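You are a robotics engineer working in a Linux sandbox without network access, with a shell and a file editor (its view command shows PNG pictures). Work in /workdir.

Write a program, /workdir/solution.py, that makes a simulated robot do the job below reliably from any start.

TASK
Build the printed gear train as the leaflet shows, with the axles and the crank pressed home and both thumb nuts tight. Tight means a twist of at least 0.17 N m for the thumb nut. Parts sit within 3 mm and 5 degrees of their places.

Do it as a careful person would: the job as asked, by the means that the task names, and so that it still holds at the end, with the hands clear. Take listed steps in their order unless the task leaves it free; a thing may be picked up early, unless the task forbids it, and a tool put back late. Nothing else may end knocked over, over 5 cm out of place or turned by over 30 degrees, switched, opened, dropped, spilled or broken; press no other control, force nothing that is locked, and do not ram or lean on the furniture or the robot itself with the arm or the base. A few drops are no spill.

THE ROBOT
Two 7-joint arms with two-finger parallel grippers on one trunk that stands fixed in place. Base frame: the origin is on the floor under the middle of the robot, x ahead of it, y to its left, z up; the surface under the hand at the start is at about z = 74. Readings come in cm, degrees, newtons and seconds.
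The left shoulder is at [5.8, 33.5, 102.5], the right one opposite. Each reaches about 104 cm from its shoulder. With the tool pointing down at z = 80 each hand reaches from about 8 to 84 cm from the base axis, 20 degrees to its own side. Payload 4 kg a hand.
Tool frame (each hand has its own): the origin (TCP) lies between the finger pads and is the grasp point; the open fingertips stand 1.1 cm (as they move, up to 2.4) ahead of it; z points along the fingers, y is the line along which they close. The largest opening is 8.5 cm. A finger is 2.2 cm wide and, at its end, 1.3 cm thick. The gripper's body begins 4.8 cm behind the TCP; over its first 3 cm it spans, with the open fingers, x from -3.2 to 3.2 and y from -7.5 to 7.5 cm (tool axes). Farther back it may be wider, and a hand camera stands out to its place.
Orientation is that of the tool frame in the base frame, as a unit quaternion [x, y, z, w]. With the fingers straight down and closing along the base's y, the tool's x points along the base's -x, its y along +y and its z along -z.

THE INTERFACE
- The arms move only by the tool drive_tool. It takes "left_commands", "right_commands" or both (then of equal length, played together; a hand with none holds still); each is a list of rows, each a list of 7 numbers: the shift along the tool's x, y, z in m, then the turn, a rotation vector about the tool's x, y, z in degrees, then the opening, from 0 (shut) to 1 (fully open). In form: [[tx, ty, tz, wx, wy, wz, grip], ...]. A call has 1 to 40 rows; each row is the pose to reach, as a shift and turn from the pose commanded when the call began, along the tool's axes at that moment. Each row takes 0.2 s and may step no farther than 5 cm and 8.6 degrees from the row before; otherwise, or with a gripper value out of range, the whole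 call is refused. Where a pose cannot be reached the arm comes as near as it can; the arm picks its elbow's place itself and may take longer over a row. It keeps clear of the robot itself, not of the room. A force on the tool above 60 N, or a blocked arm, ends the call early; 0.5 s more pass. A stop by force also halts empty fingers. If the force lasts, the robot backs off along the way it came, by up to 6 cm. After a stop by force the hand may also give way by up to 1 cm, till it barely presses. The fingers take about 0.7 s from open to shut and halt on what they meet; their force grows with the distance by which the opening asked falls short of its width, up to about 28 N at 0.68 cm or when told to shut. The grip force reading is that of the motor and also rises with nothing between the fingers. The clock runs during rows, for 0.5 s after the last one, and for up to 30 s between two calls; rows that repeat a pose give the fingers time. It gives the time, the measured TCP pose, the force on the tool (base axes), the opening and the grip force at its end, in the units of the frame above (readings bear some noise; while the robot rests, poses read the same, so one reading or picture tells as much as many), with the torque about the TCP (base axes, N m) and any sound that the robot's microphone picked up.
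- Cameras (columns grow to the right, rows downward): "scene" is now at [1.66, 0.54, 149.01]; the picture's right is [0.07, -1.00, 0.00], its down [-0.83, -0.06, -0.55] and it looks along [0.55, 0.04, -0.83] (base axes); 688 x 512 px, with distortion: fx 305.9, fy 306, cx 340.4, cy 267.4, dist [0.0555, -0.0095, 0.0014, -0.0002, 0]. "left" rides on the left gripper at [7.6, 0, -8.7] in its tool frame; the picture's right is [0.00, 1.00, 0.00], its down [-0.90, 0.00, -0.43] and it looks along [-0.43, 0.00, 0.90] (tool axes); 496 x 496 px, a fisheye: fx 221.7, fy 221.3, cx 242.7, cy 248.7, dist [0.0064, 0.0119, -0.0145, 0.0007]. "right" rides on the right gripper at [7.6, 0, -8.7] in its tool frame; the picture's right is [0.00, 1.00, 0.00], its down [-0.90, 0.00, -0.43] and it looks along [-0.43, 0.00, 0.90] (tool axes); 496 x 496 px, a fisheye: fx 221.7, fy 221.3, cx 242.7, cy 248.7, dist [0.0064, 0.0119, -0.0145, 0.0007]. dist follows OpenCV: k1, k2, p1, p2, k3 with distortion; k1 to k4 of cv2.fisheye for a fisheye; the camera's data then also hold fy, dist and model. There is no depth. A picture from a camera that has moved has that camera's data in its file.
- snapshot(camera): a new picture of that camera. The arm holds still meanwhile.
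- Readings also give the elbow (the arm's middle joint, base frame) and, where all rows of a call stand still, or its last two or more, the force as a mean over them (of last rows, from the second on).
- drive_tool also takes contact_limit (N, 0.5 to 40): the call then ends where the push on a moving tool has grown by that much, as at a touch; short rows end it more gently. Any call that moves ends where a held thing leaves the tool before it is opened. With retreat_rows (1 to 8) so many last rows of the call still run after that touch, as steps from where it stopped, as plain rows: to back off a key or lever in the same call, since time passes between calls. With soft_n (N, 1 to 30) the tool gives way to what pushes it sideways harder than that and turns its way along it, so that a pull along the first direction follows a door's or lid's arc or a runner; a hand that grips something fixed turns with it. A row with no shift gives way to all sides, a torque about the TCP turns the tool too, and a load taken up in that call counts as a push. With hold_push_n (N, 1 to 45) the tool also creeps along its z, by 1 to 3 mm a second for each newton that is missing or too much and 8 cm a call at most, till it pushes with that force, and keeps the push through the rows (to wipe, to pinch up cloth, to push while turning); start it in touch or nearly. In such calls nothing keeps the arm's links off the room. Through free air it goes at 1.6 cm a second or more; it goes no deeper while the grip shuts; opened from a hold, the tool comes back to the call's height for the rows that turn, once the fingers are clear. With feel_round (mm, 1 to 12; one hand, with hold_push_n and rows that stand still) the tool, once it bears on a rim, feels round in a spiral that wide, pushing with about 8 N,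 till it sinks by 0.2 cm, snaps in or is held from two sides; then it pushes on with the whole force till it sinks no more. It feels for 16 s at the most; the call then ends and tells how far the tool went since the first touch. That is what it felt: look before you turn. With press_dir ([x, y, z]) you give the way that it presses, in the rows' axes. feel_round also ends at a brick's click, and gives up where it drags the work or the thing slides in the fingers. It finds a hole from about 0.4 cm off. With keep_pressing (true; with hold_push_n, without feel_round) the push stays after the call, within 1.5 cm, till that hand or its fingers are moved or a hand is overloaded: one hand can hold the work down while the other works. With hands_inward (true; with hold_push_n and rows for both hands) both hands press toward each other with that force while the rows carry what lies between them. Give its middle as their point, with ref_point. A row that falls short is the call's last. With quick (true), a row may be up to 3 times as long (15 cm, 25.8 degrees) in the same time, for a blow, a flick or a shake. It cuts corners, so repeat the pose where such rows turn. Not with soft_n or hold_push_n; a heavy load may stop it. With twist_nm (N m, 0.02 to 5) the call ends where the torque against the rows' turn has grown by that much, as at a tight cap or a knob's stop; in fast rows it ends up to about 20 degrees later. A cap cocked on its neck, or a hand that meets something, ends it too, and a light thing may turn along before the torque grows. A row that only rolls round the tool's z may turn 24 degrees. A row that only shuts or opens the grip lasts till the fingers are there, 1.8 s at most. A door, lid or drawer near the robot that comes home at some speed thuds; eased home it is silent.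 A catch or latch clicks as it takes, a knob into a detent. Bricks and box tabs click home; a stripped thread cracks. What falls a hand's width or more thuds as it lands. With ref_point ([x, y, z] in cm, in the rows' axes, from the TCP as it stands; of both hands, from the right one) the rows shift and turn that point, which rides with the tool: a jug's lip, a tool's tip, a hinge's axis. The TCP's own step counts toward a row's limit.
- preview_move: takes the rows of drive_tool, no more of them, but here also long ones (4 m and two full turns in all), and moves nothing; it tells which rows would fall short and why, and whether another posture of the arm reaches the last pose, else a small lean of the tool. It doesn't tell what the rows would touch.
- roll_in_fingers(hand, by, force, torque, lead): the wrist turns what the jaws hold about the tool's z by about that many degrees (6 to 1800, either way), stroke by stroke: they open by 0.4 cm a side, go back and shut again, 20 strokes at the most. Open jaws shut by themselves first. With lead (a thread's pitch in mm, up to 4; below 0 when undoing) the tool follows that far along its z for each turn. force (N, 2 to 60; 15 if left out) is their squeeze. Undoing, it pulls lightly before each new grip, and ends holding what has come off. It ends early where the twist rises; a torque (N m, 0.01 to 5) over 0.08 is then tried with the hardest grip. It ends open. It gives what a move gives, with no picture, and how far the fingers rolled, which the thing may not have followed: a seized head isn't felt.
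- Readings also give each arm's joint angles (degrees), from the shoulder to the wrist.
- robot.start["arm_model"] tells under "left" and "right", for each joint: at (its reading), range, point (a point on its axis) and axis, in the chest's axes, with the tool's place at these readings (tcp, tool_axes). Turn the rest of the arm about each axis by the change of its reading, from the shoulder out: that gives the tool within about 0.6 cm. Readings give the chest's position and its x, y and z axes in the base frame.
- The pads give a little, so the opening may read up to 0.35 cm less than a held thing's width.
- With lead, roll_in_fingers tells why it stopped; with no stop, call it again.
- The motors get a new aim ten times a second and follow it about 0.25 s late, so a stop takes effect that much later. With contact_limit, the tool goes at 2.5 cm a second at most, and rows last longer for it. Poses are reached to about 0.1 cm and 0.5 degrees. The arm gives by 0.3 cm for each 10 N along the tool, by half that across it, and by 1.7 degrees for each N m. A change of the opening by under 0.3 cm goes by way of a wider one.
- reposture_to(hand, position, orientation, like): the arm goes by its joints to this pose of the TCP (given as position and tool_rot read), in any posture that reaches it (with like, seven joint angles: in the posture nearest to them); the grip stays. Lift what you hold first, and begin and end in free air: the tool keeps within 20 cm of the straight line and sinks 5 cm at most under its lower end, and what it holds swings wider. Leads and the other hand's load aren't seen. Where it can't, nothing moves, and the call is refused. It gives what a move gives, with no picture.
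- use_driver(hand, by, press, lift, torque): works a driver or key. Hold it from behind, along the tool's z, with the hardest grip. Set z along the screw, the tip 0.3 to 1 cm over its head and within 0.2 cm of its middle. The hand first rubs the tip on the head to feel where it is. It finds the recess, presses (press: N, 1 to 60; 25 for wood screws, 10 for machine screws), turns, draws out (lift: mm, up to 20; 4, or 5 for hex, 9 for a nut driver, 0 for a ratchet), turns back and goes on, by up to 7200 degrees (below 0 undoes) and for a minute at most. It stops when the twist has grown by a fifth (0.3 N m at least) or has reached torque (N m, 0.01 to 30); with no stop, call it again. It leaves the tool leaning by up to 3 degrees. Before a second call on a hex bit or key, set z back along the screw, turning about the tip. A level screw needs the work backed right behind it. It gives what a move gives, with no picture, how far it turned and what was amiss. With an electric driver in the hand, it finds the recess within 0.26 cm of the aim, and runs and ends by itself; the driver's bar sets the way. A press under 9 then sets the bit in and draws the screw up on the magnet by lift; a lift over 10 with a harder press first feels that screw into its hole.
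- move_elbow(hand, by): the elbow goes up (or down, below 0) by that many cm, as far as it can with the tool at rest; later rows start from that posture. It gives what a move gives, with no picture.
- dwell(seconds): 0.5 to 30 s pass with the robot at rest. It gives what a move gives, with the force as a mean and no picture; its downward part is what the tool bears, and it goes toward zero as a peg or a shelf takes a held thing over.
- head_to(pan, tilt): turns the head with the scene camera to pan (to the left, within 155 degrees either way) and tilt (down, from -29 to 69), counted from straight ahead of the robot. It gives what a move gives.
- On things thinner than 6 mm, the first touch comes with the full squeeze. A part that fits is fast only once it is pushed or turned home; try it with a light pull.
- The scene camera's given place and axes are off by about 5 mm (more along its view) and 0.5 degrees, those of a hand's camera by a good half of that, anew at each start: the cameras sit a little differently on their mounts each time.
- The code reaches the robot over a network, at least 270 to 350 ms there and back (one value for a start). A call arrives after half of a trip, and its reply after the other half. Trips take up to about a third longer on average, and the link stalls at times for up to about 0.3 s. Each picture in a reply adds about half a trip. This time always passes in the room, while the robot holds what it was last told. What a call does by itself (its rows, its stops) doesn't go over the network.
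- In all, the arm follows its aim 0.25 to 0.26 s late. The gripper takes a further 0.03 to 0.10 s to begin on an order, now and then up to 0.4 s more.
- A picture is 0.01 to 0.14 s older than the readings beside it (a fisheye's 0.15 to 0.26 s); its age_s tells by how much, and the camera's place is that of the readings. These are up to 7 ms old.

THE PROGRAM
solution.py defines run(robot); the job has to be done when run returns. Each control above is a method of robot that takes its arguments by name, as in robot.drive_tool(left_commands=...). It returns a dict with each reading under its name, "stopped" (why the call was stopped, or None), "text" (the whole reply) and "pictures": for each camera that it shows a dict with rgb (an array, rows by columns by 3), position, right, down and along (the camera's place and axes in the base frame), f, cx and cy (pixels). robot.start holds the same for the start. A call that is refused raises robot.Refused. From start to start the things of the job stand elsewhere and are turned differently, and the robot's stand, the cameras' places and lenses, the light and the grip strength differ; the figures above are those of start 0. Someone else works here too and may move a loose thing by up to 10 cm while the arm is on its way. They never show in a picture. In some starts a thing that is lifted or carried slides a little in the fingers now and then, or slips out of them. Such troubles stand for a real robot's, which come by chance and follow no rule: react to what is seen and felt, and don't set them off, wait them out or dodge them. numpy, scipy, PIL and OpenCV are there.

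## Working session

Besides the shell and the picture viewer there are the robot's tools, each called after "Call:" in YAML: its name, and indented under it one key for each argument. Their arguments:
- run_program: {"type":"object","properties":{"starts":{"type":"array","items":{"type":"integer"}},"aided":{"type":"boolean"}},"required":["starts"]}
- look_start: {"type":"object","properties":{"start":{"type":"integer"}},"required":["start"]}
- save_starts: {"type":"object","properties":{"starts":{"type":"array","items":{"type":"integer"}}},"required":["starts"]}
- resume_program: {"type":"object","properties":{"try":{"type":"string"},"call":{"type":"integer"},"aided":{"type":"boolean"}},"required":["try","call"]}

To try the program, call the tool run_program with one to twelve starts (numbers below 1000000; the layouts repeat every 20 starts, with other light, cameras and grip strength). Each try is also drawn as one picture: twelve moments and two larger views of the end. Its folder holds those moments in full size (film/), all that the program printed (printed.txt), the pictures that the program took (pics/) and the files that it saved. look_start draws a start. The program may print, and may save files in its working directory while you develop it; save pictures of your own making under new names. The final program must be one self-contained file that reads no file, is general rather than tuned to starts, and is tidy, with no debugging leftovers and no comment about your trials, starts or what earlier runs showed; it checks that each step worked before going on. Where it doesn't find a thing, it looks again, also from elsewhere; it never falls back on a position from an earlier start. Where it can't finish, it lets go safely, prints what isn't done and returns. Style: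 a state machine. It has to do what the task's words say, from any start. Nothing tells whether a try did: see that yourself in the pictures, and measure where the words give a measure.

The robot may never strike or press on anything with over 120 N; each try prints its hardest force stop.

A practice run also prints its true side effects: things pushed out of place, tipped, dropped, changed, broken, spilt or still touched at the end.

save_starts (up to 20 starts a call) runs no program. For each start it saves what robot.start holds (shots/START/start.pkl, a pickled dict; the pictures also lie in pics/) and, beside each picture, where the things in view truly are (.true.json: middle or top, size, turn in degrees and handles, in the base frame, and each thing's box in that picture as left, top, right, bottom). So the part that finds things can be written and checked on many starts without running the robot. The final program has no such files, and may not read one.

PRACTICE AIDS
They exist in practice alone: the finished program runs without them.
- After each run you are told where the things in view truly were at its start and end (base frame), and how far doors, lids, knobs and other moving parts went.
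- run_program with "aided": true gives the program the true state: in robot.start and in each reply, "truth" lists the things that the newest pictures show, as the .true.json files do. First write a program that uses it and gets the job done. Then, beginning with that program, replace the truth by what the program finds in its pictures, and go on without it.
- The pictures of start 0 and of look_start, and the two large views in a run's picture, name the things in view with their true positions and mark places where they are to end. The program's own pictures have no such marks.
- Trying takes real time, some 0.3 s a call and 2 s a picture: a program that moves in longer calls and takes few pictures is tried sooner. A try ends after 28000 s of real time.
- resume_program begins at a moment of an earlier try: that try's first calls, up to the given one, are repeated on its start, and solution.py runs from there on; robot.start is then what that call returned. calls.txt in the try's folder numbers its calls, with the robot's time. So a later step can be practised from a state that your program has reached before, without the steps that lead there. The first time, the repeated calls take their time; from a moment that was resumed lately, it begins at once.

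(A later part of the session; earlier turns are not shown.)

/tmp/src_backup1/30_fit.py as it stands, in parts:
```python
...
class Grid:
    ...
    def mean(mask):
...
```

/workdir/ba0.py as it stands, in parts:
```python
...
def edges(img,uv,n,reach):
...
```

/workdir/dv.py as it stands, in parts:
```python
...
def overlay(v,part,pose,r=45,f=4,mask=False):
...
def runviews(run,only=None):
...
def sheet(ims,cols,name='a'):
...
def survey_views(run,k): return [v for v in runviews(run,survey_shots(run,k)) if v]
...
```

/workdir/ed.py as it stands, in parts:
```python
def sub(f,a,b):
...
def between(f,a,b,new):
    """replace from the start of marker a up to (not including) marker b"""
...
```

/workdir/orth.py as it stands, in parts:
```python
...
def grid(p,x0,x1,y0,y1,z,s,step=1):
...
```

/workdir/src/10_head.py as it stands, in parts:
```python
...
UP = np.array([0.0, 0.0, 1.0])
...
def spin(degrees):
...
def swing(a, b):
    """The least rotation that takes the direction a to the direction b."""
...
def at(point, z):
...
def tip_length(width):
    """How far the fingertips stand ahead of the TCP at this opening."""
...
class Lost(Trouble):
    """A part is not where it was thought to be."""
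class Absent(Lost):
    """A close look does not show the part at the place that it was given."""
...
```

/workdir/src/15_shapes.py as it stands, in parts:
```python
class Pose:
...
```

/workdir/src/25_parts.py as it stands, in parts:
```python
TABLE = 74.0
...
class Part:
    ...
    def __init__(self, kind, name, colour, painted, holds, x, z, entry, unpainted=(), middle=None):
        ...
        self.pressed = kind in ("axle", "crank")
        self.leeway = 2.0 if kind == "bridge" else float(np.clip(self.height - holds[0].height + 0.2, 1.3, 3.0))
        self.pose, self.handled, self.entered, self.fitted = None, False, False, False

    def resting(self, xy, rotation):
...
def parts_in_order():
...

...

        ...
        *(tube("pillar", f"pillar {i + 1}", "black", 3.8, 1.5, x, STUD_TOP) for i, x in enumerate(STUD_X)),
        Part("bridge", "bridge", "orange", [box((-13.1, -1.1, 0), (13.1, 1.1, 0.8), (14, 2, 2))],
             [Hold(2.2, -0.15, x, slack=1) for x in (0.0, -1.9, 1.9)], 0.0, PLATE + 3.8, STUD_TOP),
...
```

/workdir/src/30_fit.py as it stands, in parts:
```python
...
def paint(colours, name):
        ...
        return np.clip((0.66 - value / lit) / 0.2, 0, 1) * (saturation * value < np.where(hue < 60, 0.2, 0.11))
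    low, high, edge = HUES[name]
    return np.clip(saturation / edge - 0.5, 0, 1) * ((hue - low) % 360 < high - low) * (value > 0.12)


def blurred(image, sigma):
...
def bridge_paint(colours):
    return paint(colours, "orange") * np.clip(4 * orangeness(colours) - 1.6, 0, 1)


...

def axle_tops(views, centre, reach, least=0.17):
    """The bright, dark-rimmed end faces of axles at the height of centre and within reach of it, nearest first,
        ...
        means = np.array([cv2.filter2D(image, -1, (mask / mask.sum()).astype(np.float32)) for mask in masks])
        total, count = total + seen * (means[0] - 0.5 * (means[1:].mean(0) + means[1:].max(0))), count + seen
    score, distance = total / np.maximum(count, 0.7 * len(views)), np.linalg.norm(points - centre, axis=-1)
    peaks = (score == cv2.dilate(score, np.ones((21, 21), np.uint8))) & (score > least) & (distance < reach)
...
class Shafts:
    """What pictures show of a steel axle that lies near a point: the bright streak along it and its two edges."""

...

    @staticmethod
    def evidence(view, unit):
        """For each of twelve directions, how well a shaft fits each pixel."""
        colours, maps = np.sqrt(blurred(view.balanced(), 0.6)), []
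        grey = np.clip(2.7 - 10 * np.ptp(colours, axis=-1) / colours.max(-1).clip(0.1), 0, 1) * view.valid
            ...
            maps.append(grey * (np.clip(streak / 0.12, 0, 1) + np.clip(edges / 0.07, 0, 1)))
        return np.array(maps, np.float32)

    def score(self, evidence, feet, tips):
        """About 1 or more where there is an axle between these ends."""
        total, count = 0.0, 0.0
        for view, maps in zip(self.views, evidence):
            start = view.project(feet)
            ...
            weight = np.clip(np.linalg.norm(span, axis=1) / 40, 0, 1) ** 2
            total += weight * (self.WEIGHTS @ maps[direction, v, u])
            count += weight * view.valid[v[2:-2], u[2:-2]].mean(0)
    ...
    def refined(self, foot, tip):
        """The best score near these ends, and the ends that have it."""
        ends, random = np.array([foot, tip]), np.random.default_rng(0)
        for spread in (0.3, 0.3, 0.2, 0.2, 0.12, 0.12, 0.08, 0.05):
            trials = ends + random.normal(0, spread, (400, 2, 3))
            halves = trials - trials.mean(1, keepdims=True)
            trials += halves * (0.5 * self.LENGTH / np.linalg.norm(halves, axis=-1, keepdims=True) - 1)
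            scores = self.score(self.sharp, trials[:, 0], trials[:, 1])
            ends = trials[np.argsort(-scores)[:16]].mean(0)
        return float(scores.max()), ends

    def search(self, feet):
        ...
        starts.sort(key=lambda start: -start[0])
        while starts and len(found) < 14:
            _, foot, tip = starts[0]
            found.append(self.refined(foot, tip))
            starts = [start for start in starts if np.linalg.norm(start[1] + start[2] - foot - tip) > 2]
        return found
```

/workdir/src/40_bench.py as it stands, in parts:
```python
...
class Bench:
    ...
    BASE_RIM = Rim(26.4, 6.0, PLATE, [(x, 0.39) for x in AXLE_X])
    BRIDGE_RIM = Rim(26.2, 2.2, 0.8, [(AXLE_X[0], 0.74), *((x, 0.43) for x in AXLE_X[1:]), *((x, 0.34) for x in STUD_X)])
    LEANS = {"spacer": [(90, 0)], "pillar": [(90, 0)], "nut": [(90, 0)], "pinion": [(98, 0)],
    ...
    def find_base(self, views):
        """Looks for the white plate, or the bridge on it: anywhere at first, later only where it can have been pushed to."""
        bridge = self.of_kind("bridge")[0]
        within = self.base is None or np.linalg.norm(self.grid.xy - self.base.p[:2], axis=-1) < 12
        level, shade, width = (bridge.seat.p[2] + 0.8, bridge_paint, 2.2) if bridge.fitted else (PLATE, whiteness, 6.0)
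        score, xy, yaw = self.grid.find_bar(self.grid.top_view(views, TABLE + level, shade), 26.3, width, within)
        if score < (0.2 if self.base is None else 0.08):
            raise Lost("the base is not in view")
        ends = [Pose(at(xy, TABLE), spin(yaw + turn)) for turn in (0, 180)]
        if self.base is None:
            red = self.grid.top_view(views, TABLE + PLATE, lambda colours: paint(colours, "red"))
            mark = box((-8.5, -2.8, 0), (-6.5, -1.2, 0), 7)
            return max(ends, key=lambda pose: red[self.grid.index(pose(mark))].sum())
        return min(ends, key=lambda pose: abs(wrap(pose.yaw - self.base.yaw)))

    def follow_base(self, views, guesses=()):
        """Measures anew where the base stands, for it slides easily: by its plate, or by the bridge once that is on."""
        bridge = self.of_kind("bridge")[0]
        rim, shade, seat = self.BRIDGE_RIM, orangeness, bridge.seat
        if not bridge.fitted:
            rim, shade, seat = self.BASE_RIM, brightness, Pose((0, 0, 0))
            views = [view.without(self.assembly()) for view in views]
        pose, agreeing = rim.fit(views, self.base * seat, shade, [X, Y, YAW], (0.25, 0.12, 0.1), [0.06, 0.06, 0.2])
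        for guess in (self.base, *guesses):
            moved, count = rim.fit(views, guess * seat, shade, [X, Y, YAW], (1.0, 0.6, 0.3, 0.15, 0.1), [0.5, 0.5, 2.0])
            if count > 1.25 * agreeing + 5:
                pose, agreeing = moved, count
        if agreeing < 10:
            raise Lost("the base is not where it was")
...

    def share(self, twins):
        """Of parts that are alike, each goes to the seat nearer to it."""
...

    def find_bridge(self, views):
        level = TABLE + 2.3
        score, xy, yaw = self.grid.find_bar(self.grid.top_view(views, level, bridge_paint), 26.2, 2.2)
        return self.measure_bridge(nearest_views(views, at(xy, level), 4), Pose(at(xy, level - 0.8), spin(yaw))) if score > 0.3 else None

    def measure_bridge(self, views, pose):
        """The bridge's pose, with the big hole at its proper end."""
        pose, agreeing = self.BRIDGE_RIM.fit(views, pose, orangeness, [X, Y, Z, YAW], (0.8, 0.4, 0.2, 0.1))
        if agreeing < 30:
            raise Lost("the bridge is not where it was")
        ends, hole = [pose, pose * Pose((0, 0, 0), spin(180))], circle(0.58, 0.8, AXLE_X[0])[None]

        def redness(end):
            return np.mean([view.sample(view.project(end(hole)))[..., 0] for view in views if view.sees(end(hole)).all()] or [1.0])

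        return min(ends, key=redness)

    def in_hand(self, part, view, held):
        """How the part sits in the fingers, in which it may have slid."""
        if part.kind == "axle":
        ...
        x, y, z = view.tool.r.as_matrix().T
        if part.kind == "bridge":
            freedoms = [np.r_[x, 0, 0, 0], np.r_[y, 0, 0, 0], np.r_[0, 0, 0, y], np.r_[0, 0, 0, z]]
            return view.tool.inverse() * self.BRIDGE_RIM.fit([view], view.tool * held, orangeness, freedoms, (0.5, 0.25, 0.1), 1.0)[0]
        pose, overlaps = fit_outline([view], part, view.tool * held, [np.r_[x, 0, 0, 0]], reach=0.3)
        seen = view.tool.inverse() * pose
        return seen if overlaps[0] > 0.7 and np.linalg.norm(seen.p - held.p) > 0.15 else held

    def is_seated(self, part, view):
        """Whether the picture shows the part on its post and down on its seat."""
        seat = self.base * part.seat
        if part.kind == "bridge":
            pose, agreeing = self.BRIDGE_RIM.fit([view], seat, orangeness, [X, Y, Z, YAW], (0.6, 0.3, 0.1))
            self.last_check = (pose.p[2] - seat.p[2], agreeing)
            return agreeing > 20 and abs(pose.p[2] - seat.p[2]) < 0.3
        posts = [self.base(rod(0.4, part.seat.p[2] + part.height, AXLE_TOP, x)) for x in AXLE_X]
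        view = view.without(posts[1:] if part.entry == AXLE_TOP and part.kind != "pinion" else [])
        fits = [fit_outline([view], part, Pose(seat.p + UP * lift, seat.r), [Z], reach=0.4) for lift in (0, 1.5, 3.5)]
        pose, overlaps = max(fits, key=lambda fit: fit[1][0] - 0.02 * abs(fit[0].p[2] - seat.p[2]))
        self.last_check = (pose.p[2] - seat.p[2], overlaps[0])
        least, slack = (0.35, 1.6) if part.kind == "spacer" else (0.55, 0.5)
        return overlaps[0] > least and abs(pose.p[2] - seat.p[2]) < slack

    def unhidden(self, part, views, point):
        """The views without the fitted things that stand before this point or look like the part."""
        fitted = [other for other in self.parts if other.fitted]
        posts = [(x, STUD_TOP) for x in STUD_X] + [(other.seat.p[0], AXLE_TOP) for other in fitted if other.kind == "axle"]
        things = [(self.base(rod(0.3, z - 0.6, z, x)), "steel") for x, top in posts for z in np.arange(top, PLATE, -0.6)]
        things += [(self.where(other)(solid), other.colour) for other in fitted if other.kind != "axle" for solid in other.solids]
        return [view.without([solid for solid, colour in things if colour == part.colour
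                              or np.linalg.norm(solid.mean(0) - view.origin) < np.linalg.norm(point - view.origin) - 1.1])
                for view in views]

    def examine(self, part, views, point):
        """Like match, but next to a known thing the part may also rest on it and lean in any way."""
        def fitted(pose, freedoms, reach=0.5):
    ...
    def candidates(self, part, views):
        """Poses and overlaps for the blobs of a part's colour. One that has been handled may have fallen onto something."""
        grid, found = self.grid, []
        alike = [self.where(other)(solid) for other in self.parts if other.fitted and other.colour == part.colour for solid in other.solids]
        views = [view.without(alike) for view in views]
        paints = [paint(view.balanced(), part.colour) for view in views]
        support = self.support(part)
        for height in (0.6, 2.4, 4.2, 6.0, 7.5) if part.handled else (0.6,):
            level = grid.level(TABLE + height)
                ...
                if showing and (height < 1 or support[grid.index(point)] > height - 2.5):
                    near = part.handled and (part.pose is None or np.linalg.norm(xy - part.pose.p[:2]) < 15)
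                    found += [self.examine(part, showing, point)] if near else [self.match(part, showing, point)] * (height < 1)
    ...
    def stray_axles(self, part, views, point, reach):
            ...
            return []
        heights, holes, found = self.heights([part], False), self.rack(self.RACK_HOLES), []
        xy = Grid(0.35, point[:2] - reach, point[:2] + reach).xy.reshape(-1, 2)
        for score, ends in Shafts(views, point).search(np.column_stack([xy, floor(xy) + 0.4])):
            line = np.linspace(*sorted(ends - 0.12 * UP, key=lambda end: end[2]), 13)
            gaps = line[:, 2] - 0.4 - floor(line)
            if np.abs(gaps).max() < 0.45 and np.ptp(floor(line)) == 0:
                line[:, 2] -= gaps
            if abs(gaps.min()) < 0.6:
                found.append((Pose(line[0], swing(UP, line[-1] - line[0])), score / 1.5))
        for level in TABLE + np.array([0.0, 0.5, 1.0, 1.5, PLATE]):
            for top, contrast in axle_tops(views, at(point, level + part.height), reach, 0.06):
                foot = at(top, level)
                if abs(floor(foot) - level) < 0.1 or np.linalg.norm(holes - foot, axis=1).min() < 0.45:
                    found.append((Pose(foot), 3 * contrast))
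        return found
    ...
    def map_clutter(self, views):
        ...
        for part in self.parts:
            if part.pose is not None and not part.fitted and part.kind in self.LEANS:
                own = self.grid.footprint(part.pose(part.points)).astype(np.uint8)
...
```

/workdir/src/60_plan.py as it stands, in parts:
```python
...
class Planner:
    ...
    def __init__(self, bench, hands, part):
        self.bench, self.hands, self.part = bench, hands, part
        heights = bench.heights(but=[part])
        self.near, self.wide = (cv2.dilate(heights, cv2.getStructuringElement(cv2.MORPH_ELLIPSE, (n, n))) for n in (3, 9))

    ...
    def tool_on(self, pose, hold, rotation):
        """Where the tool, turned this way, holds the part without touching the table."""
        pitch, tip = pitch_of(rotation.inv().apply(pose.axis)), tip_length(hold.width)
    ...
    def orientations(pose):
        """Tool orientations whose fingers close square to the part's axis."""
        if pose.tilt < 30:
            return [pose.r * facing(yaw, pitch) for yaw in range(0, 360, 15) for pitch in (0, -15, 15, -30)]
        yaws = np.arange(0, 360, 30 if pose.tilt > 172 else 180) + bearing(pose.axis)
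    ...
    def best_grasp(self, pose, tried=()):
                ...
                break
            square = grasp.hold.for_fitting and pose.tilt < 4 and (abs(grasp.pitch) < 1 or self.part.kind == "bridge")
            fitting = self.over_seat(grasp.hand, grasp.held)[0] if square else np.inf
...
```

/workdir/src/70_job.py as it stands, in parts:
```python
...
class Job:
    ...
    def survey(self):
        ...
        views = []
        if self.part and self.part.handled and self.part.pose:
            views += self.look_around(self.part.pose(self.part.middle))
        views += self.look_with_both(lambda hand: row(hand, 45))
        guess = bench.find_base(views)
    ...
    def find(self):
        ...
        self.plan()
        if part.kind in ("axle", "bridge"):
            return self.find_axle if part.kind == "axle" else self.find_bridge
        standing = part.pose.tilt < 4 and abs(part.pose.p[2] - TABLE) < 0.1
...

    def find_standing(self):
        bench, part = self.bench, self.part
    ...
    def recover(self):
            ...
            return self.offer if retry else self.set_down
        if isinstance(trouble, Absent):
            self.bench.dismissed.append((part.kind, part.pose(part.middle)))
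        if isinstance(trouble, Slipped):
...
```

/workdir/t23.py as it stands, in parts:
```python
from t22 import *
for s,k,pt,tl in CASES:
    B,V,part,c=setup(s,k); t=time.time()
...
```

View /workdir/v/a.png

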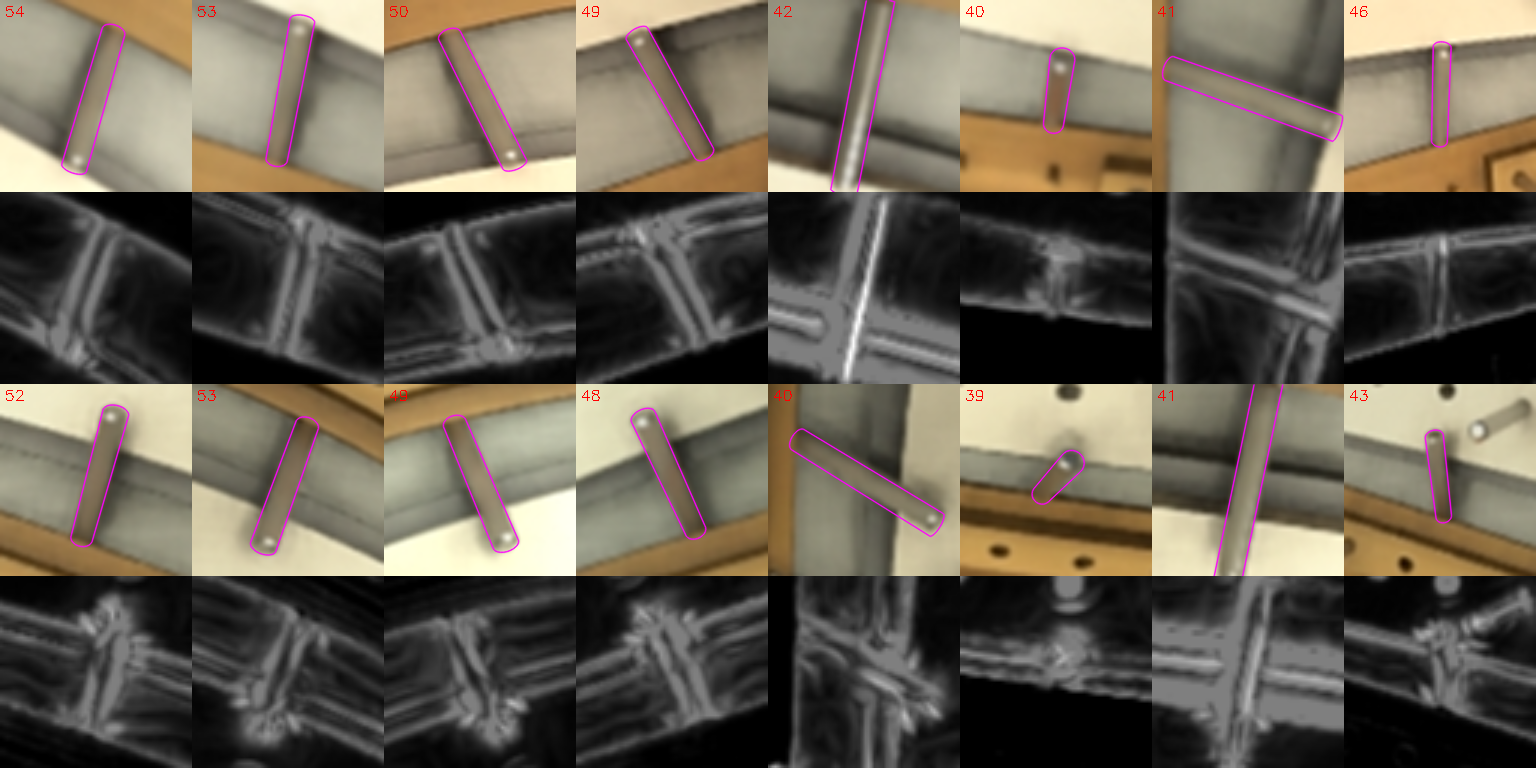

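```bash
cd /workdir && python3 - <<'E'
from ed import *
sub('30_fit.py','''        """For each of twelve directions, how well a shaft fits each pixel."""
        colours, maps = np''','''        """For each of twelve directions, how well a shaft fits each pixel, and last how well a glint does."""
        colours, maps = np''')
sub('30_fit.py','''        return np.array(maps, np.float32)
''','''        around = np.max([shifted(colours[..., 2], unit * offset[:2]) for offset in circle(0.33, count=12)], axis=0)
        glint = cv2.dilate(grey * np.clip((colours[..., 2] - around) / 0.06, 0, 1), np.ones((3, 3), np.uint8))
        return np.array(maps + [glint], np.float32)
''')
sub('30_fit.py','''        total, count = 0.0, 0.0
        for view, maps in zip(self.views, evidence):''','''        total, count, leaning = 0.0, 0.0, np.clip((tips - feet)[:, 2] / 2, 0, 1)
        for view, maps in zip(self.views, evidence):''')
sub('30_fit.py','''(self.WEIGHTS @ maps[direction, v, u])''','''(self.WEIGHTS @ maps[direction, v, u] + 0.4 * leaning * maps[-1, v[-3], u[-3]])''')
sub('30_fit.py','''len(found) < 14:''','''len(found) < 20:''')
sub('30_fit.py','''if np.linalg.norm(start[1] + start[2] - foot - tip) > 2]''','''if np.abs([start[1] - foot, start[2] - tip]).max() > 0.9]''')
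sub('30_fit.py','''        total, count = total + seen * (means[0] - 0.5 * (means[1:].mean(0) + means[1:].max(0))), count + seen
''','''        contrast = means[0] - 0.5 * (means[1:].mean(0) + means[1:].max(0))
        total, count = total + seen * np.tanh(contrast / 0.25), count + seen
''')
sub('30_fit.py','least=0.17','least=0.59')
sub('40_bench.py','''            if abs(gaps.min()) < 0.6:''','''            if gaps.min() < 0.6 and gaps[1:-1].min() > -0.6:''')
sub('40_bench.py','reach, 0.06):','reach, 0.3):')
sub('40_bench.py','3 * contrast','1.2 * contrast')
sub('30_fit.py','''    """What pictures show of a steel axle that lies near a point: the bright streak along it and its two edges."""''','''    """What pictures show of a steel axle that lies near a point: a bright streak, two edges and a glint at its raised end."""''')
E
python3 t23.py
```

```text
72 0 36s true tilt 90 | 0.90 [ 0.04 -0.03  0.  ] 90 | 0.82 [-0.19 -0.01  0.89] 68 | 0.68 [-0.49 -0.43  1.66] 48 |
73 0 35s true tilt 90 | 0.83 [-0.03 -0.04  0.  ] 90 | 0.62 [-0.32 -0.34  0.91] 56 | 0.60 [-0.71 -0.69  2.07] 44 |
73 1 36s true tilt 69 | 0.80 [ 0.13 -0.08 -0.16] 69 | 0.54 [-12.55   7.56   1.5 ] 0 | 0.52 [0.71 0.08 0.4 ] 47 |
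75 0 34s true tilt 84 | 1.11 [ 0.1  -0.12 -0.04] 83 | 0.80 [-0.49 -0.06  1.02] 61 | 0.72 [-0.88 -0.2   2.09] 61 |
75 1 36s true tilt 59 | 0.69 [-0.01 -0.05 -0.07] 59 | 0.50 [-0.06  0.87  0.13] 67 | 0.47 [-0.39 13.74 -0.83] 87 | 0.39 [-6.37  9.08  3.05] 0 |
76 0 33s true tilt 73 | 1.22 [-0.15 -0.11 -0.06] 70 | 0.74 [-0.75 -0.7   1.29] 41 | 0.70 [ 0.36 -0.5   1.04] 71 |
76 1 32s true tilt 0 | 0.58 [-0.13 -0.3   0.  ] 0 | 0.41 [-8.47  4.29 -3.42] 86 | 0.39 [-15.53   2.99  -2.21] 81 |
77 0 36s true tilt 90 | 0.89 [-0.07 -0.03 -0.05] 90 | 0.81 [0.37 0.44 0.72] 58 | 0.72 [0.28 0.72 2.26] 43 |
77 2 36s true tilt 84 | 1.00 [-0.08  0.03 -0.07] 77 | 0.86 [-0.17 -0.08  0.74] 77 | 0.75 [-1.16 -0.13  2.03] 34 |
77 3 36s true tilt 90 | 1.00 [-0.03 -0.09  0.2 ] 81 | 0.81 [-1.06  0.05  2.26] 31 | 0.77 [-0.6   0.03  0.97] 53 |
79 0 35s true tilt 90 | 0.87 [ 0.01 -0.04  0.31] 73 | 0.80 [-0.33 -0.28  0.99] 70 | 0.73 [0.34 0.1  1.26] 61 |
79 1 32s true tilt 78 | 1.06 [ 0.06 -0.05 -0.03] 75 | 0.73 [ 0.13 -0.57  0.77] 54 | 0.72 [-0.29  0.07  1.07] 58 |
72 1 35s true tilt 0 | 0.79 [ 0.05 -0.23  0.  ] 0 | 0.53 [-0.33 -2.2   0.79] 47 | 0.45 [-0.55 -0.43  1.  ] 0 |
74 0 32s true tilt 0 | 0.61 [-0.19 -0.11  0.  ] 0 | 0.43 [-0.58  1.24  0.52] 32 | 0.42 [-8.5   1.35 -2.51] 89 |
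79 2 32s true tilt 8 | 0.74 [2.55 0.03 0.  ] 0 | 0.47 [-8.82  1.73 -2.22] 82 | 0.46 [ 2.81 -1.51  0.61] 41 |
```

```bash
cd /workdir && python3 - <<'E'
from ed import *
sub('30_fit.py','def score(self, evidence, feet, tips):','def score(self, evidence, feet, tips, glint=0.4):')
sub('30_fit.py','+ 0.4 * leaning *','+ glint * leaning *')
sub('30_fit.py','''trials[:, 0], trials[:, 1])
''','''trials[:, 0], trials[:, 1], glint=0.0)
''')
sub('30_fit.py','''        return float(scores.max()), ends
''','''        return float(self.score(self.sharp, ends[:1], ends[1:])[0]), ends
''')
between('40_bench.py','''            gaps = line[:, 2] - 0.4''','''        for level in TABLE''','''            gaps = line[:, 2] - 0.4 - floor(line)
            propped = (line[:, 2] - TABLE - support[self.grid.index(line)])[6:].min() < 0.8
            if np.abs(gaps).max() < 0.45 and np.ptp(floor(line)) == 0:
                line[:, 2] -= gaps
            if gaps.min() < 0.6 and gaps[1:-1].min() > -0.6:
                found.append((Pose(line[0], swing(UP, line[-1] - line[0])), score / (1.4 if propped else 2)))
''')
sub('40_bench.py','''        heights, holes, found = self.heights([part], False), self.rack(self.RACK_HOLES), []''','''        heights, support, holes, found = self.heights([part], False), self.support(part), self.rack(self.RACK_HOLES), []''')
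E
python3 t23.py
```

```text
72 0 37s true tilt 90 | 0.96 [ 0.03 -0.03  0.  ] 90 | 0.86 [-0.17 -0.01  0.79] 70 | 0.50 [-0.77 -0.95  2.08] 36 |
73 0 33s true tilt 90 | 0.86 [-0.04  0.04  0.  ] 90 | 0.47 [-0.35 -0.33  0.99] 58 | 0.44 [-0.79 -0.78  2.38] 43 |
73 1 33s true tilt 69 | 0.82 [ 0.01 -0.08 -0.13] 67 | 0.54 [-12.55   7.56   1.5 ] 0 | 0.50 [ 2.47  9.46 -1.36] 85 |
75 0 37s true tilt 84 | 1.18 [ 0.08 -0.12 -0.04] 85 | 0.58 [-0.64 -0.23  1.68] 54 | 0.58 [-0.26 -0.14  0.72] 55 |
75 1 40s true tilt 59 | 0.73 [-0.02 -0.06 -0.05] 59 | 0.47 [-0.51 13.45 -0.23] 78 | 0.43 [-0.98  0.03  0.76] 39 | 0.39 [-6.37  9.08  3.05] 0 |
76 0 39s true tilt 73 | 1.30 [ 0.   -0.14  0.03] 72 | 0.55 [-0.71 -0.65  1.2 ] 42 | 0.51 [ 0.34 -0.47  0.99] 73 |
76 1 35s true tilt 0 | 0.58 [-0.13 -0.3   0.  ] 0 | 0.44 [-8.47  4.29 -3.42] 86 | 0.42 [-15.53   2.99  -2.21] 81 |
77 0 30s true tilt 90 | 0.93 [-0.06 -0.01 -0.05] 90 | 0.60 [0.38 0.45 0.72] 58 | 0.54 [0.27 0.7  2.23] 42 |
77 2 35s true tilt 84 | 1.05 [-0.03 -0.03  0.12] 85 | 0.61 [-0.33 -0.1   0.94] 79 | 0.58 [-1.12 -0.12  1.87] 36 |
77 3 41s true tilt 90 | 1.07 [-0.03 -0.1   0.19] 82 | 0.81 [ 0.29 -0.22  0.96] 63 | 0.59 [-1.1   0.05  2.32] 31 |
79 0 39s true tilt 90 | 0.90 [0.1  0.01 0.33] 77 | 0.49 [0.44 0.14 1.35] 58 | 0.48 [-0.88 -0.6   2.  ] 38 |
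79 1 36s true tilt 78 | 1.11 [ 0.05 -0.04 -0.05] 76 | 0.76 [-0.32  0.33  0.57] 70 | 0.43 [ 0.25 -1.17  1.36] 38 |
72 1 39s true tilt 0 | 0.79 [ 0.05 -0.23  0.  ] 0 | 0.47 [-5.71 -4.33 -1.78] 87 | 0.45 [-0.55 -0.43  1.  ] 0 |
74 0 40s true tilt 0 | 0.61 [-0.19 -0.11  0.  ] 0 | 0.44 [-8.5   1.36 -2.51] 89 | 0.24 [ -4.46 -15.05  -0.93] 45 |
Still running in the background as job /tmp/bash_jobs.1000/50803dac61f1 (pid 1696).
```

```bash
cd /workdir && kill -- -$(cat /tmp/bash_jobs.1000/50803dac61f1/pid) 2>/dev/null; python3 - <<'E'
from ed import *
sub('30_fit.py','''        """The best score near these ends, and the ends that have it."""
        ends, random = np.array([foot, tip]), np.random.default_rng(0)
''','''        """The best score near these ends, and the ends that have it. A level axle keeps its level."""
        ends, random, leaning = np.array([foot, tip]), np.random.default_rng(0), tip[2] > foot[2] + 0.1
''')
sub('30_fit.py','''random.normal(0, spread, (400, 2, 3))''','''random.normal(0, spread, (400, 2, 3)) * [1, 1, leaning]''')
sub('30_fit.py','''ends[:1], ends[1:])[0]), ends
''','''ends[:1], ends[1:])[0]), ends - 0.12 * leaning * UP
''')
between('40_bench.py','''            line = np.linspace(*sorted(ends''','''        for level in TABLE''','''            line = np.linspace(*sorted(ends, key=lambda end: end[2]), 13)
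            gaps = line[:, 2] - 0.4 - floor(line)
            propped = gaps[6:].min() < 0.35 or (line[:, 2] < TABLE + support[self.grid.index(line)])[6:].any()
            if gaps.min() < 0.6 and gaps[1:-1].min() > -0.6:
                found.append((Pose(line[0], swing(UP, line[-1] - line[0])), score / (1.4 if propped else 2)))
''')
E
sed -i 's/^for s,k,pt,tl in CASES:/for s,k,pt,tl in [c for c in CASES if str(c[0]) in sys.argv[1:]]:/' t23.py; (python3 t23.py 72 73 75 > /tmp/o1 &  python3 t23.py 77 79 > /tmp/o2; wait); cat /tmp/o1 /tmp/o2
```

```text
72 0 32s true tilt 90 | 0.91 [0.02 0.03 0.16] 76 | 0.50 [-0.77 -0.95  2.08] 36 | 0.49 [-0.19  0.25  1.43] 57 |
73 0 30s true tilt 90 | 0.86 [-0.04  0.04  0.05] 87 | 0.47 [-0.35 -0.33  0.99] 58 | 0.44 [-0.79 -0.78  2.38] 43 |
73 1 35s true tilt 69 | 0.82 [ 0.01 -0.08 -0.13] 67 | 0.54 [-12.55   7.56   1.5 ] 0 | 0.45 [ 2.41  9.44 -1.  ] 90 |
75 0 35s true tilt 84 | 1.17 [ 0.08 -0.12 -0.05] 84 | 0.83 [-0.19 -0.2   0.7 ] 90 | 0.58 [-0.64 -0.23  1.68] 54 |
75 1 37s true tilt 59 | 0.73 [-0.02 -0.06 -0.05] 59 | 0.48 [-0.5  13.45 -0.24] 78 | 0.44 [-13.14 -12.74  -1.4 ] 90 | 0.39 [-6.37  9.08  3.05] 0 |
72 1 32s true tilt 0 | 0.79 [ 0.05 -0.23  0.  ] 0 | 0.48 [-5.59 -4.   -2.08] 80 | 0.45 [-0.55 -0.43  1.  ] 0 |
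77 0 30s true tilt 90 | 0.92 [0.17 0.17 0.04] 86 | 0.56 [0.26 0.48 1.25] 50 | 0.54 [0.27 0.7  2.23] 42 |
77 2 30s true tilt 84 | 1.05 [ 0.02 -0.01  0.03] 79 | 0.61 [-0.33 -0.1   0.94] 79 | 0.58 [-1.12 -0.12  1.87] 36 |
77 3 33s true tilt 90 | 1.07 [-0.03 -0.1   0.19] 82 | 0.59 [-1.1   0.05  2.32] 31 | 0.57 [-0.82  0.05  1.45] 44 |
79 0 36s true tilt 90 | 0.90 [0.1  0.01 0.33] 77 | 0.49 [0.44 0.14 1.35] 58 | 0.48 [-0.88 -0.6   2.  ] 38 |
79 1 33s true tilt 78 | 1.09 [ 0.05 -0.05 -0.03] 76 | 0.57 [-0.02 -0.35  0.72] 61 | 0.45 [ 0.25 -1.18  1.35] 37 |
79 2 33s true tilt 8 | 0.74 [2.55 0.03 0.  ] 0 | 0.48 [-8.76  1.49 -2.11] 81 | 0.34 [-7.28 -3.8  -1.78] 74 |
```

```bash
cd /workdir && python3 - <<'E'
from ed import *
sub('30_fit.py','''        """The best score near these ends, and the ends that have it. A level axle keeps its level."""
        ends, random, leaning = np.array([foot, tip]), np.random.default_rng(0), tip[2] > foot[2] + 0.1
''','''        """The best score near these ends, and the ends that have it."""
        ends, random = np.array([foot, tip]), np.random.default_rng(0)
''')
sub('30_fit.py','''random.normal(0, spread, (400, 2, 3)) * [1, 1, leaning]''','''random.normal(0, spread, (400, 2, 3))''')
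sub('30_fit.py','''ends[:1], ends[1:])[0]), ends - 0.12 * leaning * UP
''','''ends[:1], ends[1:])[0]), ends
''')
between('40_bench.py','''            line = np.linspace(*sorted(ends''','''        for level in TABLE''','''            line = np.linspace(*sorted(ends, key=lambda end: end[2]), 25)
            lowest, run = floor(line) + 0.4, np.linalg.norm((line - line[0])[:, :2], axis=1) + 1e-6
            under = np.where(lowest < line[:, 2] + 0.25, lowest, TABLE + 0.4)
            start = under[1:3].min() if under[1:3].min() > line[0, 2] - 0.6 else line[0, 2] - 0.1
            resting = np.column_stack([line[:, :2], start + run * max(0.0, ((under - start) / run)[10:].max())])
            propped = abs(resting[-1, 2] - line[-1, 2]) < 1.4 and abs(resting[12, 2] - line[12, 2]) < 0.6
            if (line[:, 2] - lowest).min() < 0.7 and (line[:, 2] - lowest)[2:-2].min() > -0.6:
                foot, tip = (resting if propped else line)[[0, -1]]
                found.append((Pose(foot, swing(UP, tip - foot)), score / (1.4 if propped else 2)))
''')
sub('40_bench.py','''        heights, support, holes, found = self.heights([part], False), self.support(part), self.rack(self.RACK_HOLES), []''','''        heights, holes, found = self.heights([part], False), self.rack(self.RACK_HOLES), []''')
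E
(python3 t23.py 72 73 75 > /tmp/o1 &  python3 t23.py 77 79 76 > /tmp/o2; wait); cat /tmp/o1 /tmp/o2
```

```text
72 0 33s true tilt 90 | 0.96 [ 0.03 -0.03  0.  ] 90 | 0.73 [-0.21 -0.14  0.84] 87 | 0.50 [-0.77 -0.95  2.2 ] 36 |
73 0 39s true tilt 90 | 0.86 [-0.04  0.04  0.  ] 90 | 0.47 [-0.35 -0.33  1.11] 58 | 0.44 [-0.79 -0.78  2.5 ] 43 |
73 1 40s true tilt 69 | 0.82 [-0.04 -0.08 -0.01] 70 | 0.54 [-12.55   7.56   1.5 ] 0 | 0.50 [ 2.41  9.49 -1.  ] 90 |
75 0 43s true tilt 84 | 1.18 [ 0.08 -0.12 -0.01] 84 | 0.58 [-0.64 -0.23  1.8 ] 54 | 0.58 [-0.26 -0.14  0.84] 55 |
75 1 40s true tilt 59 | 0.73 [-0.09 -0.05 -0.06] 62 | 0.47 [-0.52 13.47 -0.4 ] 90 | 0.47 [-13.15 -13.1   -1.4 ] 90 | 0.39 [-6.37  9.08  3.05] 0 |
72 1 48s true tilt 0 | 0.79 [ 0.05 -0.23  0.  ] 0 | 0.45 [-0.55 -0.43  1.  ] 0 | 0.44 [ -5.35 -14.35  -1.93] 81 |
76 0 32s true tilt 73 | 1.30 [ 0.03 -0.14 -0.01] 74 | 0.55 [-0.71 -0.65  1.32] 42 | 0.51 [ 0.34 -0.47  1.11] 73 |
76 1 39s true tilt 0 | 0.58 [-0.13 -0.3   0.  ] 0 | 0.44 [-8.48  4.38 -3.23] 75 | 0.42 [-15.49   2.89  -1.91] 72 |
77 0 41s true tilt 90 | 0.93 [-0.06 -0.01 -0.05] 90 | 0.60 [0.38 0.45 0.84] 58 | 0.54 [0.27 0.7  2.35] 42 |
77 2 44s true tilt 84 | 1.05 [-0.03 -0.03 -0.  ] 84 | 0.61 [-0.33 -0.1   1.06] 79 | 0.58 [-1.12 -0.12  1.99] 36 |
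77 3 39s true tilt 90 | 1.06 [-0.07 -0.08  0.  ] 90 | 0.59 [-1.1   0.05  2.44] 31 | 0.57 [-0.82  0.05  1.57] 44 |
79 0 46s true tilt 90 | 0.90 [ 0.04 -0.03  0.  ] 90 | 0.59 [-0.23 -0.2   1.07] 74 | 0.49 [0.44 0.14 1.47] 58 |
79 1 42s true tilt 78 | 1.11 [ 0.05 -0.03  0.04] 77 | 0.52 [-0.29  0.03  1.23] 59 | 0.43 [ 0.25 -1.17  1.48] 38 |
79 2 37s true tilt 8 | 0.74 [2.55 0.03 0.  ] 0 | 0.49 [-8.71  1.39 -1.93] 81 | 0.42 [-7.61 -5.69 -1.91] 78 |
```

```bash
cd /workdir && python3 - <<'E'
from ed import *
# parts
sub('25_parts.py','''[box((-13.1, -1.1, 0), (13.1, 1.1, 0.8), (14, 2, 2))],''','''[box((x, -1.1, 0), (x + 2.62, 1.1, 0.8)) for x in np.arange(-13.1, 13, 2.62)],''')
sub('25_parts.py','1.3, 3.0))','1.3, 4.5))')
sub('25_parts.py','''        self.pose, self.handled, self.entered, self.fitted = None, False, False, False
''','''        self.pose = self.last_place = None
        self.handled = self.entered = self.fitted = False
''')
# paint
sub('30_fit.py','''    low, high, edge = HUES[name]
    return np.clip(saturation / edge - 0.5, 0, 1) * ((hue - low) % 360 < high - low) * (value > 0.12)
''','''    low, high, edge = HUES[name]
    not_wood = np.clip(4 * orangeness(colours) - 1.6, 0, 1) if name == "orange" else 1
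    return np.clip(saturation / edge - 0.5, 0, 1) * ((hue - low) % 360 < high - low) * (value > 0.12) * not_wood
''')
sub('30_fit.py','''    return paint(colours, "orange") * np.clip(4 * orangeness(colours) - 1.6, 0, 1)
''','''    return paint(colours, "orange")
''')
# bench
sub('40_bench.py','''    BRIDGE_RIM =''','''    RACK_RIM = Rim(33.4, 9.4, 0.5, [])
    BRIDGE_RIM =''')
between('40_bench.py','''        bridge = self.of_kind("bridge")[0]
        if bridge in loose:''','''    def share(''','''        bridge = self.of_kind("bridge")[0]
        if bridge in loose:
            bridge.pose = self.find_bridge(views)
        self.follow_rack(views)
        for axle, hole in zip(self.of_kind("axle"), self.RACK_HOLES):
            if axle in loose and not axle.handled:
                axle.pose = Pose(self.rack(hole))
        self.search([part for part in loose if part.kind in self.LEANS or part.kind == "axle" and part.handled], views)
        for kind in ("pillar", "nut"):
            self.share([part for part in loose if part.kind == kind and not part.handled])
        self.map_clutter(views)

    def follow_rack(self, views):
        """The rack is first found by the bridge that lies on it, and later by its own edges."""
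        bridge, middle = self.of_kind("bridge")[0], Pose((0, -2.8, 0))
        if self.rack is None and bridge.pose is None:
            raise Lost("the rack is not in view")
        if self.rack is None:
            self.rack = Pose(at(bridge.pose.p, TABLE), spin(bridge.pose.yaw))
            return
        near = nearest_views(views, self.rack.p, 6)
        pose, agreeing = self.RACK_RIM.fit(near, self.rack * middle, orangeness, [X, Y, YAW], (2.0, 1.2, 0.6, 0.3, 0.15))
        if agreeing > 80:
            self.rack = pose * middle.inverse()

''')
between('40_bench.py','''    def find_bridge(''','''        ends, hole = ''','''    def find_bridge(self, views):
        """The bridge lies on its rack, unless it has fallen."""
        bridge, found = self.of_kind("bridge")[0], []
        for height in (1.5, 0.0, 4.0, 7.0) if bridge.handled else (1.5,):
            score, xy, yaw = self.grid.find_bar(self.grid.top_view(views, TABLE + height + 0.8, bridge_paint), 26.2, 2.2)
            found.append((score, Pose(at(xy, TABLE + height), spin(yaw))))
        score, pose = max(found, key=lambda bar: bar[0])
        return self.measure_bridge(nearest_views(views, pose.p, 6), pose) if score > 0.3 else None

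    def measure_bridge(self, views, pose):
        """The bridge's pose, with the big hole at its proper end."""
        bridge, freedoms = self.of_kind("bridge")[0], [X, Y, Z, YAW]
        if bridge.handled:
            freedoms += [ROLL, PITCH]
            pose = fit_outline(views, bridge, pose, [X, Y, Z, YAW, np.r_[0, 0, 0, pose.r.apply([0, 1, 0])]], reach=2.0)[0]
        pose, agreeing = self.BRIDGE_RIM.fit(views, pose, orangeness, freedoms, (0.8, 0.4, 0.2, 0.1), 3.0 + 7 * bridge.handled)
        if agreeing < 30:
            raise Lost("the bridge is not where it was")
''')
sub('40_bench.py','''        grid, found = self.grid, []
        alike''','''        grid, found = self.grid, []
        if part.kind == "axle":
            wide = part.pose is None or any(kind == "axle" for kind, _ in self.dismissed)
            offsets = [0] + list(circle(14, count=4)) * wide
            return [match for offset in offsets for match in self.stray_axles(part, views, part.last_place + offset, 11)]
        alike''')
sub('40_bench.py','''near = part.handled and (part.pose is None or np.linalg.norm(xy - part.pose.p[:2]) < 15)''','''near = part.handled and (part.pose is None or np.linalg.norm(xy - part.last_place[:2]) < 15)''')
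sub('40_bench.py','''not part.fitted and part.kind in self.LEANS:''','''not part.fitted and part.kind != "bridge":''')
# plan
sub('60_plan.py','''        heights = bench.heights(but=[part])
''','''        self.known, heights = bench.heights([part], False), bench.heights([part])
''')
between('60_plan.py','''        """Where the tool, turned this way''','''    @staticmethod
    def orientations''','''        """Where the tool, turned this way, holds the part without touching what that lies on."""
        pitch, tip, reach = pitch_of(rotation.inv().apply(pose.axis)), tip_length(hold.width), (hold.width + GAP) / 2 + 1.3
        if self.part.kind == "gear" and abs(pitch) > 45:
            pad, height = [0, 0, tip - 0.7], 0.4
        else:
            corner, depth = 0.75 * np.clip(pitch / 20, -1, 1), 0.6 * np.clip(abs(pitch) / 25 - 2, 0, 1)
            pad, height = [corner, 0, tip - depth], hold.height + (1.1 - abs(corner)) * abs(np.sin(np.radians(pitch)))
        tool = Pose(pose([hold.x, 0, height]) - rotation.apply(pad), rotation)
        tips = tool(box((-1.1, -reach, tip), (1.1, reach, tip), (2, 6, 1)))
        floor = np.minimum(TABLE + self.known[self.bench.grid.index(tips)], max(TABLE, pose(self.part.points)[:, 2].min()))
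        return Pose(tool.p + UP * max(0.0, (floor + 0.14 - tips[:, 2]).max()), rotation)

''')
sub('60_plan.py','''    @staticmethod
    def orientations(pose):''','''    def orientations(self, pose):''')
sub('60_plan.py','''        if pose.tilt < 30:
''','''        if pose.tilt < 30 or self.part.kind == "bridge":
''')
sub('60_plan.py','''grasp.hold.for_fitting and pose.tilt < 4 and (abs(grasp.pitch) < 1 or self.part.kind == "bridge")''','''self.part.kind == "bridge" or grasp.hold.for_fitting and pose.tilt < 4 and abs(grasp.pitch) < 1''')
# job
sub('70_job.py','''        if self.part and self.part.handled and self.part.pose:
            views += self.look_around(self.part.pose(self.part.middle))
''','''        if self.part and self.part.handled:
            self.part.last_place = self.part.pose(self.part.middle) if self.part.pose else self.part.last_place
            views += self.look_around(self.part.last_place)
''')
between('70_job.py','''        if part.kind in ("axle", "bridge"):
            return self.find_axle''','''    def find_standing''','''        if part.kind == "bridge":
            return self.find_bridge
        if part.kind == "axle":
            return self.find_axle if part.pose.tilt < 4 else self.find_fallen_axle
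        standing = part.pose.tilt < 4 and abs(part.pose.p[2] - TABLE) < 0.1
        return self.find_standing if standing and not self.tried else self.inspect

    def find_axle(self):
        part = self.part
        top = part.pose(2 * part.middle)
        tops = axle_tops(self.look_down_on(top, 1.5), top, 1.5)
        if not tops:
            part.handled = True
            raise Lost(f"{part.name} does not stand where it was")
        part.pose = Pose(tops[0][0] - 2 * part.middle)
        return self.pick

    def find_fallen_axle(self):
        part = self.part
        point = part.pose(part.middle)
        found = self.bench.stray_axles(part, self.look_down_on(point) + self.look_around(point), point, 4.5)
        pose, score = max(found, key=lambda match: match[1], default=(None, 0.0))
        if score < 0.52:
            raise Absent(f"{part.name} does not lie where it was taken to be")
        part.pose = pose
        return self.find if pose.tilt < 4 else self.pick

    def find_bridge(self):
        part = self.part
        views = self.look_down_on(part.pose([4, 0, 0])) + self.look_down_on(part.pose([AXLE_X[0], 0, 0]))
        part.pose = self.bench.measure_bridge(views + (self.look_around(part.pose.p) if part.handled else []), part.pose)
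        return self.pick

''')
sub('70_job.py','''        if isinstance(trouble, Absent):
''','''        if isinstance(trouble, Absent) or type(trouble) is Lost and part and part.kind == "axle" and part.pose:
''')
E
cat > t25.py <<'E'
from t20 import *
import time
ims=[]
for s in (72,73,74,75,76,77,79):
    run=f'019_start{s}'; c=drops(run)[-1]; V=[v for v in runviews(run,c['idx']) if v]; V0=survey_views(run,0)
    B=Bench(); B.base=c['base']; br=B.of_kind('bridge')[0]; br.pose=B.find_bridge(V0); B.follow_rack(V0); r0=B.rack
    mid=Pose((0,-2.8,0)); p0,n0=B.RACK_RIM.fit(nearest_views(V0,B.rack.p,6), B.rack*mid, orangeness,[X,Y,YAW],(2.0,1.2,.6,.3,.15))
    br.handled=True; t=time.time(); br.pose=B.find_bridge(V); t=time.time()-t; B.follow_rack(V)
    T=[t for v in V for t in v.truth if 'gear bridge' in t['name']][-1]; A=[t['centre'] for v in V for t in v.truth if 'axle' in t['name'] and abs(t['centre'][2]-77.4)<.05][-1:]
    print(s,f'{t:.0f}s',br.pose and (br.pose(br.middle),round(br.pose.tilt,1),round(br.pose.yaw,1)),T['centre'],T['tilt'],T['yaw'],'| rack',(r0.inverse()*p0*mid.inverse()).p,n0,'moved',(r0.inverse()*B.rack).p,round(B.rack.yaw-r0.yaw,1),A and np.abs(B.rack(B.RACK_HOLES)-A[0])[:,:2].sum(1).min())
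    v=nearest_views(V,br.pose.p,1)[0]; ims.append(overlay(v,br,br.pose,150,1))
sheet(ims,4)
E
python3 t25.py
```

```text
72 5s (array([57.7 , -4.05, 75.93]), 0.6, -88.1) [57.7, -4.0, 75.9] 0 -88.0 | rack [ 0.04 -0.18  0.  ] 125 moved [-0.05 -0.17  0.  ] 0.0 0.28731992252954397
73 6s (array([51.6 ,  2.78, 75.13]), 14.4, -88.5) [51.6, 2.8, 75.2] 14 -89.0 | rack [-0.01 -0.2   0.  ] 139 moved [-0.02  0.33  0.  ] -0.3 []
74 6s (array([63.74,  3.05, 75.9 ]), 1.9, -89.7) [63.8, 3.0, 75.9] 0 -90.0 | rack [ 0.02 -0.24  0.  ] 148 moved [ 0.05 -0.32  0.  ] 0.3 0.28753435608995304
75 7s (array([58.22, -2.98, 75.88]), 1.0, -92.6) [58.2, -3.0, 75.9] 0 -93.0 | rack [-0.02 -0.15  0.  ] 148 moved [-0.01  0.02  0.  ] -0.0 []
76 5s (array([ 54.93, -10.11,  75.9 ]), 1.4, -88.1) [54.9, -10.1, 75.9] 0 -88.0 | rack [-0.01 -0.27  0.  ] 219 moved [-0.04 -0.2   0.  ] -0.0 []
77 5s (array([37.4 , -3.89, 76.19]), 4.5, 6.2) [37.4, -3.9, 76.2] 3 6.0 | rack [-0.05 -0.22  0.  ] 184 moved [ 0.72 -1.57  0.  ] 8.2 0.07147182550234144
79 6s (array([65.22,  1.26, 75.89]), 0.4, -95.5) [65.2, 1.3, 75.9] 0 -95.0 | rack [ 0.05 -0.06  0.  ] 166 moved [ 0.23 -2.29  0.  ] 1.4 0.29718198175367583
```

View /workdir/v/a.png

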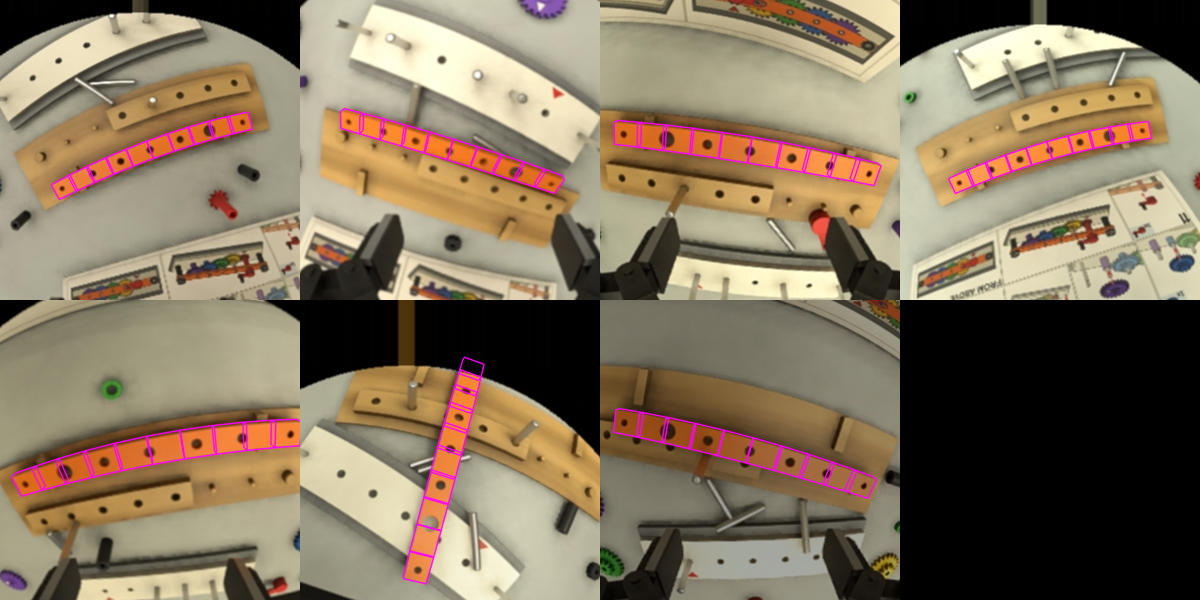

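```bash
cd /workdir && cat > t26.py <<'E'
from t20 import *
for s in (72,73,75,76,79):
    run=f'019_start{s}'; V0=survey_views(run,0)
    B=Bench(); br=B.of_kind('bridge')[0]; br.pose=B.find_bridge(V0); B.follow_rack(V0); r0=B.rack; out=[]
    for L,Wd,m in ((33.4,9.4,-2.8),(33.4,9.0,-3.0),(33.0,9.0,-3.0),(33.0,8.7,-3.0),(33.2,9.2,-3.0)):
        mid=Pose((0,m,0)); p0,n0=Rim(L,Wd,.5,[]).fit(nearest_views(V0,B.rack.p,6), B.rack*mid, orangeness,[X,Y,YAW],(2.0,1.2,.6,.3,.15))
        out+=[(r0.inverse()*p0*mid.inverse()).p[:2],n0,'|']
    print(s,*out)
E
python3 t26.py
```

```text
72 [ 0.04 -0.18] 125 | [ 0.04 -0.18] 156 | [ 0.27 -0.18] 149 | [ 0.27 -0.35] 110 | [ 0.18 -0.17] 118 |
73 [-0.01 -0.2 ] 139 | [-0.01 -0.17] 190 | [ 0.2  -0.17] 157 | [0.2 0. ] 96 | [ 0.04 -0.14] 118 |
75 [-0.02 -0.15] 148 | [-0.03 -0.21] 199 | [-0.25 -0.21] 183 | [-0.28 -0.21] 104 | [-0.15 -0.11] 120 |
76 [-0.01 -0.27] 219 | [-0.01  0.08] 148 | [-0.27  0.08] 122 | [-0.27  0.23] 121 | [-0.16 -0.09] 165 |
79 [ 0.05 -0.06] 166 | [0.05 0.34] 160 | [0.38 0.8 ] 80 | [0.38 0.95] 81 | [0.16 0.25] 123 |
```

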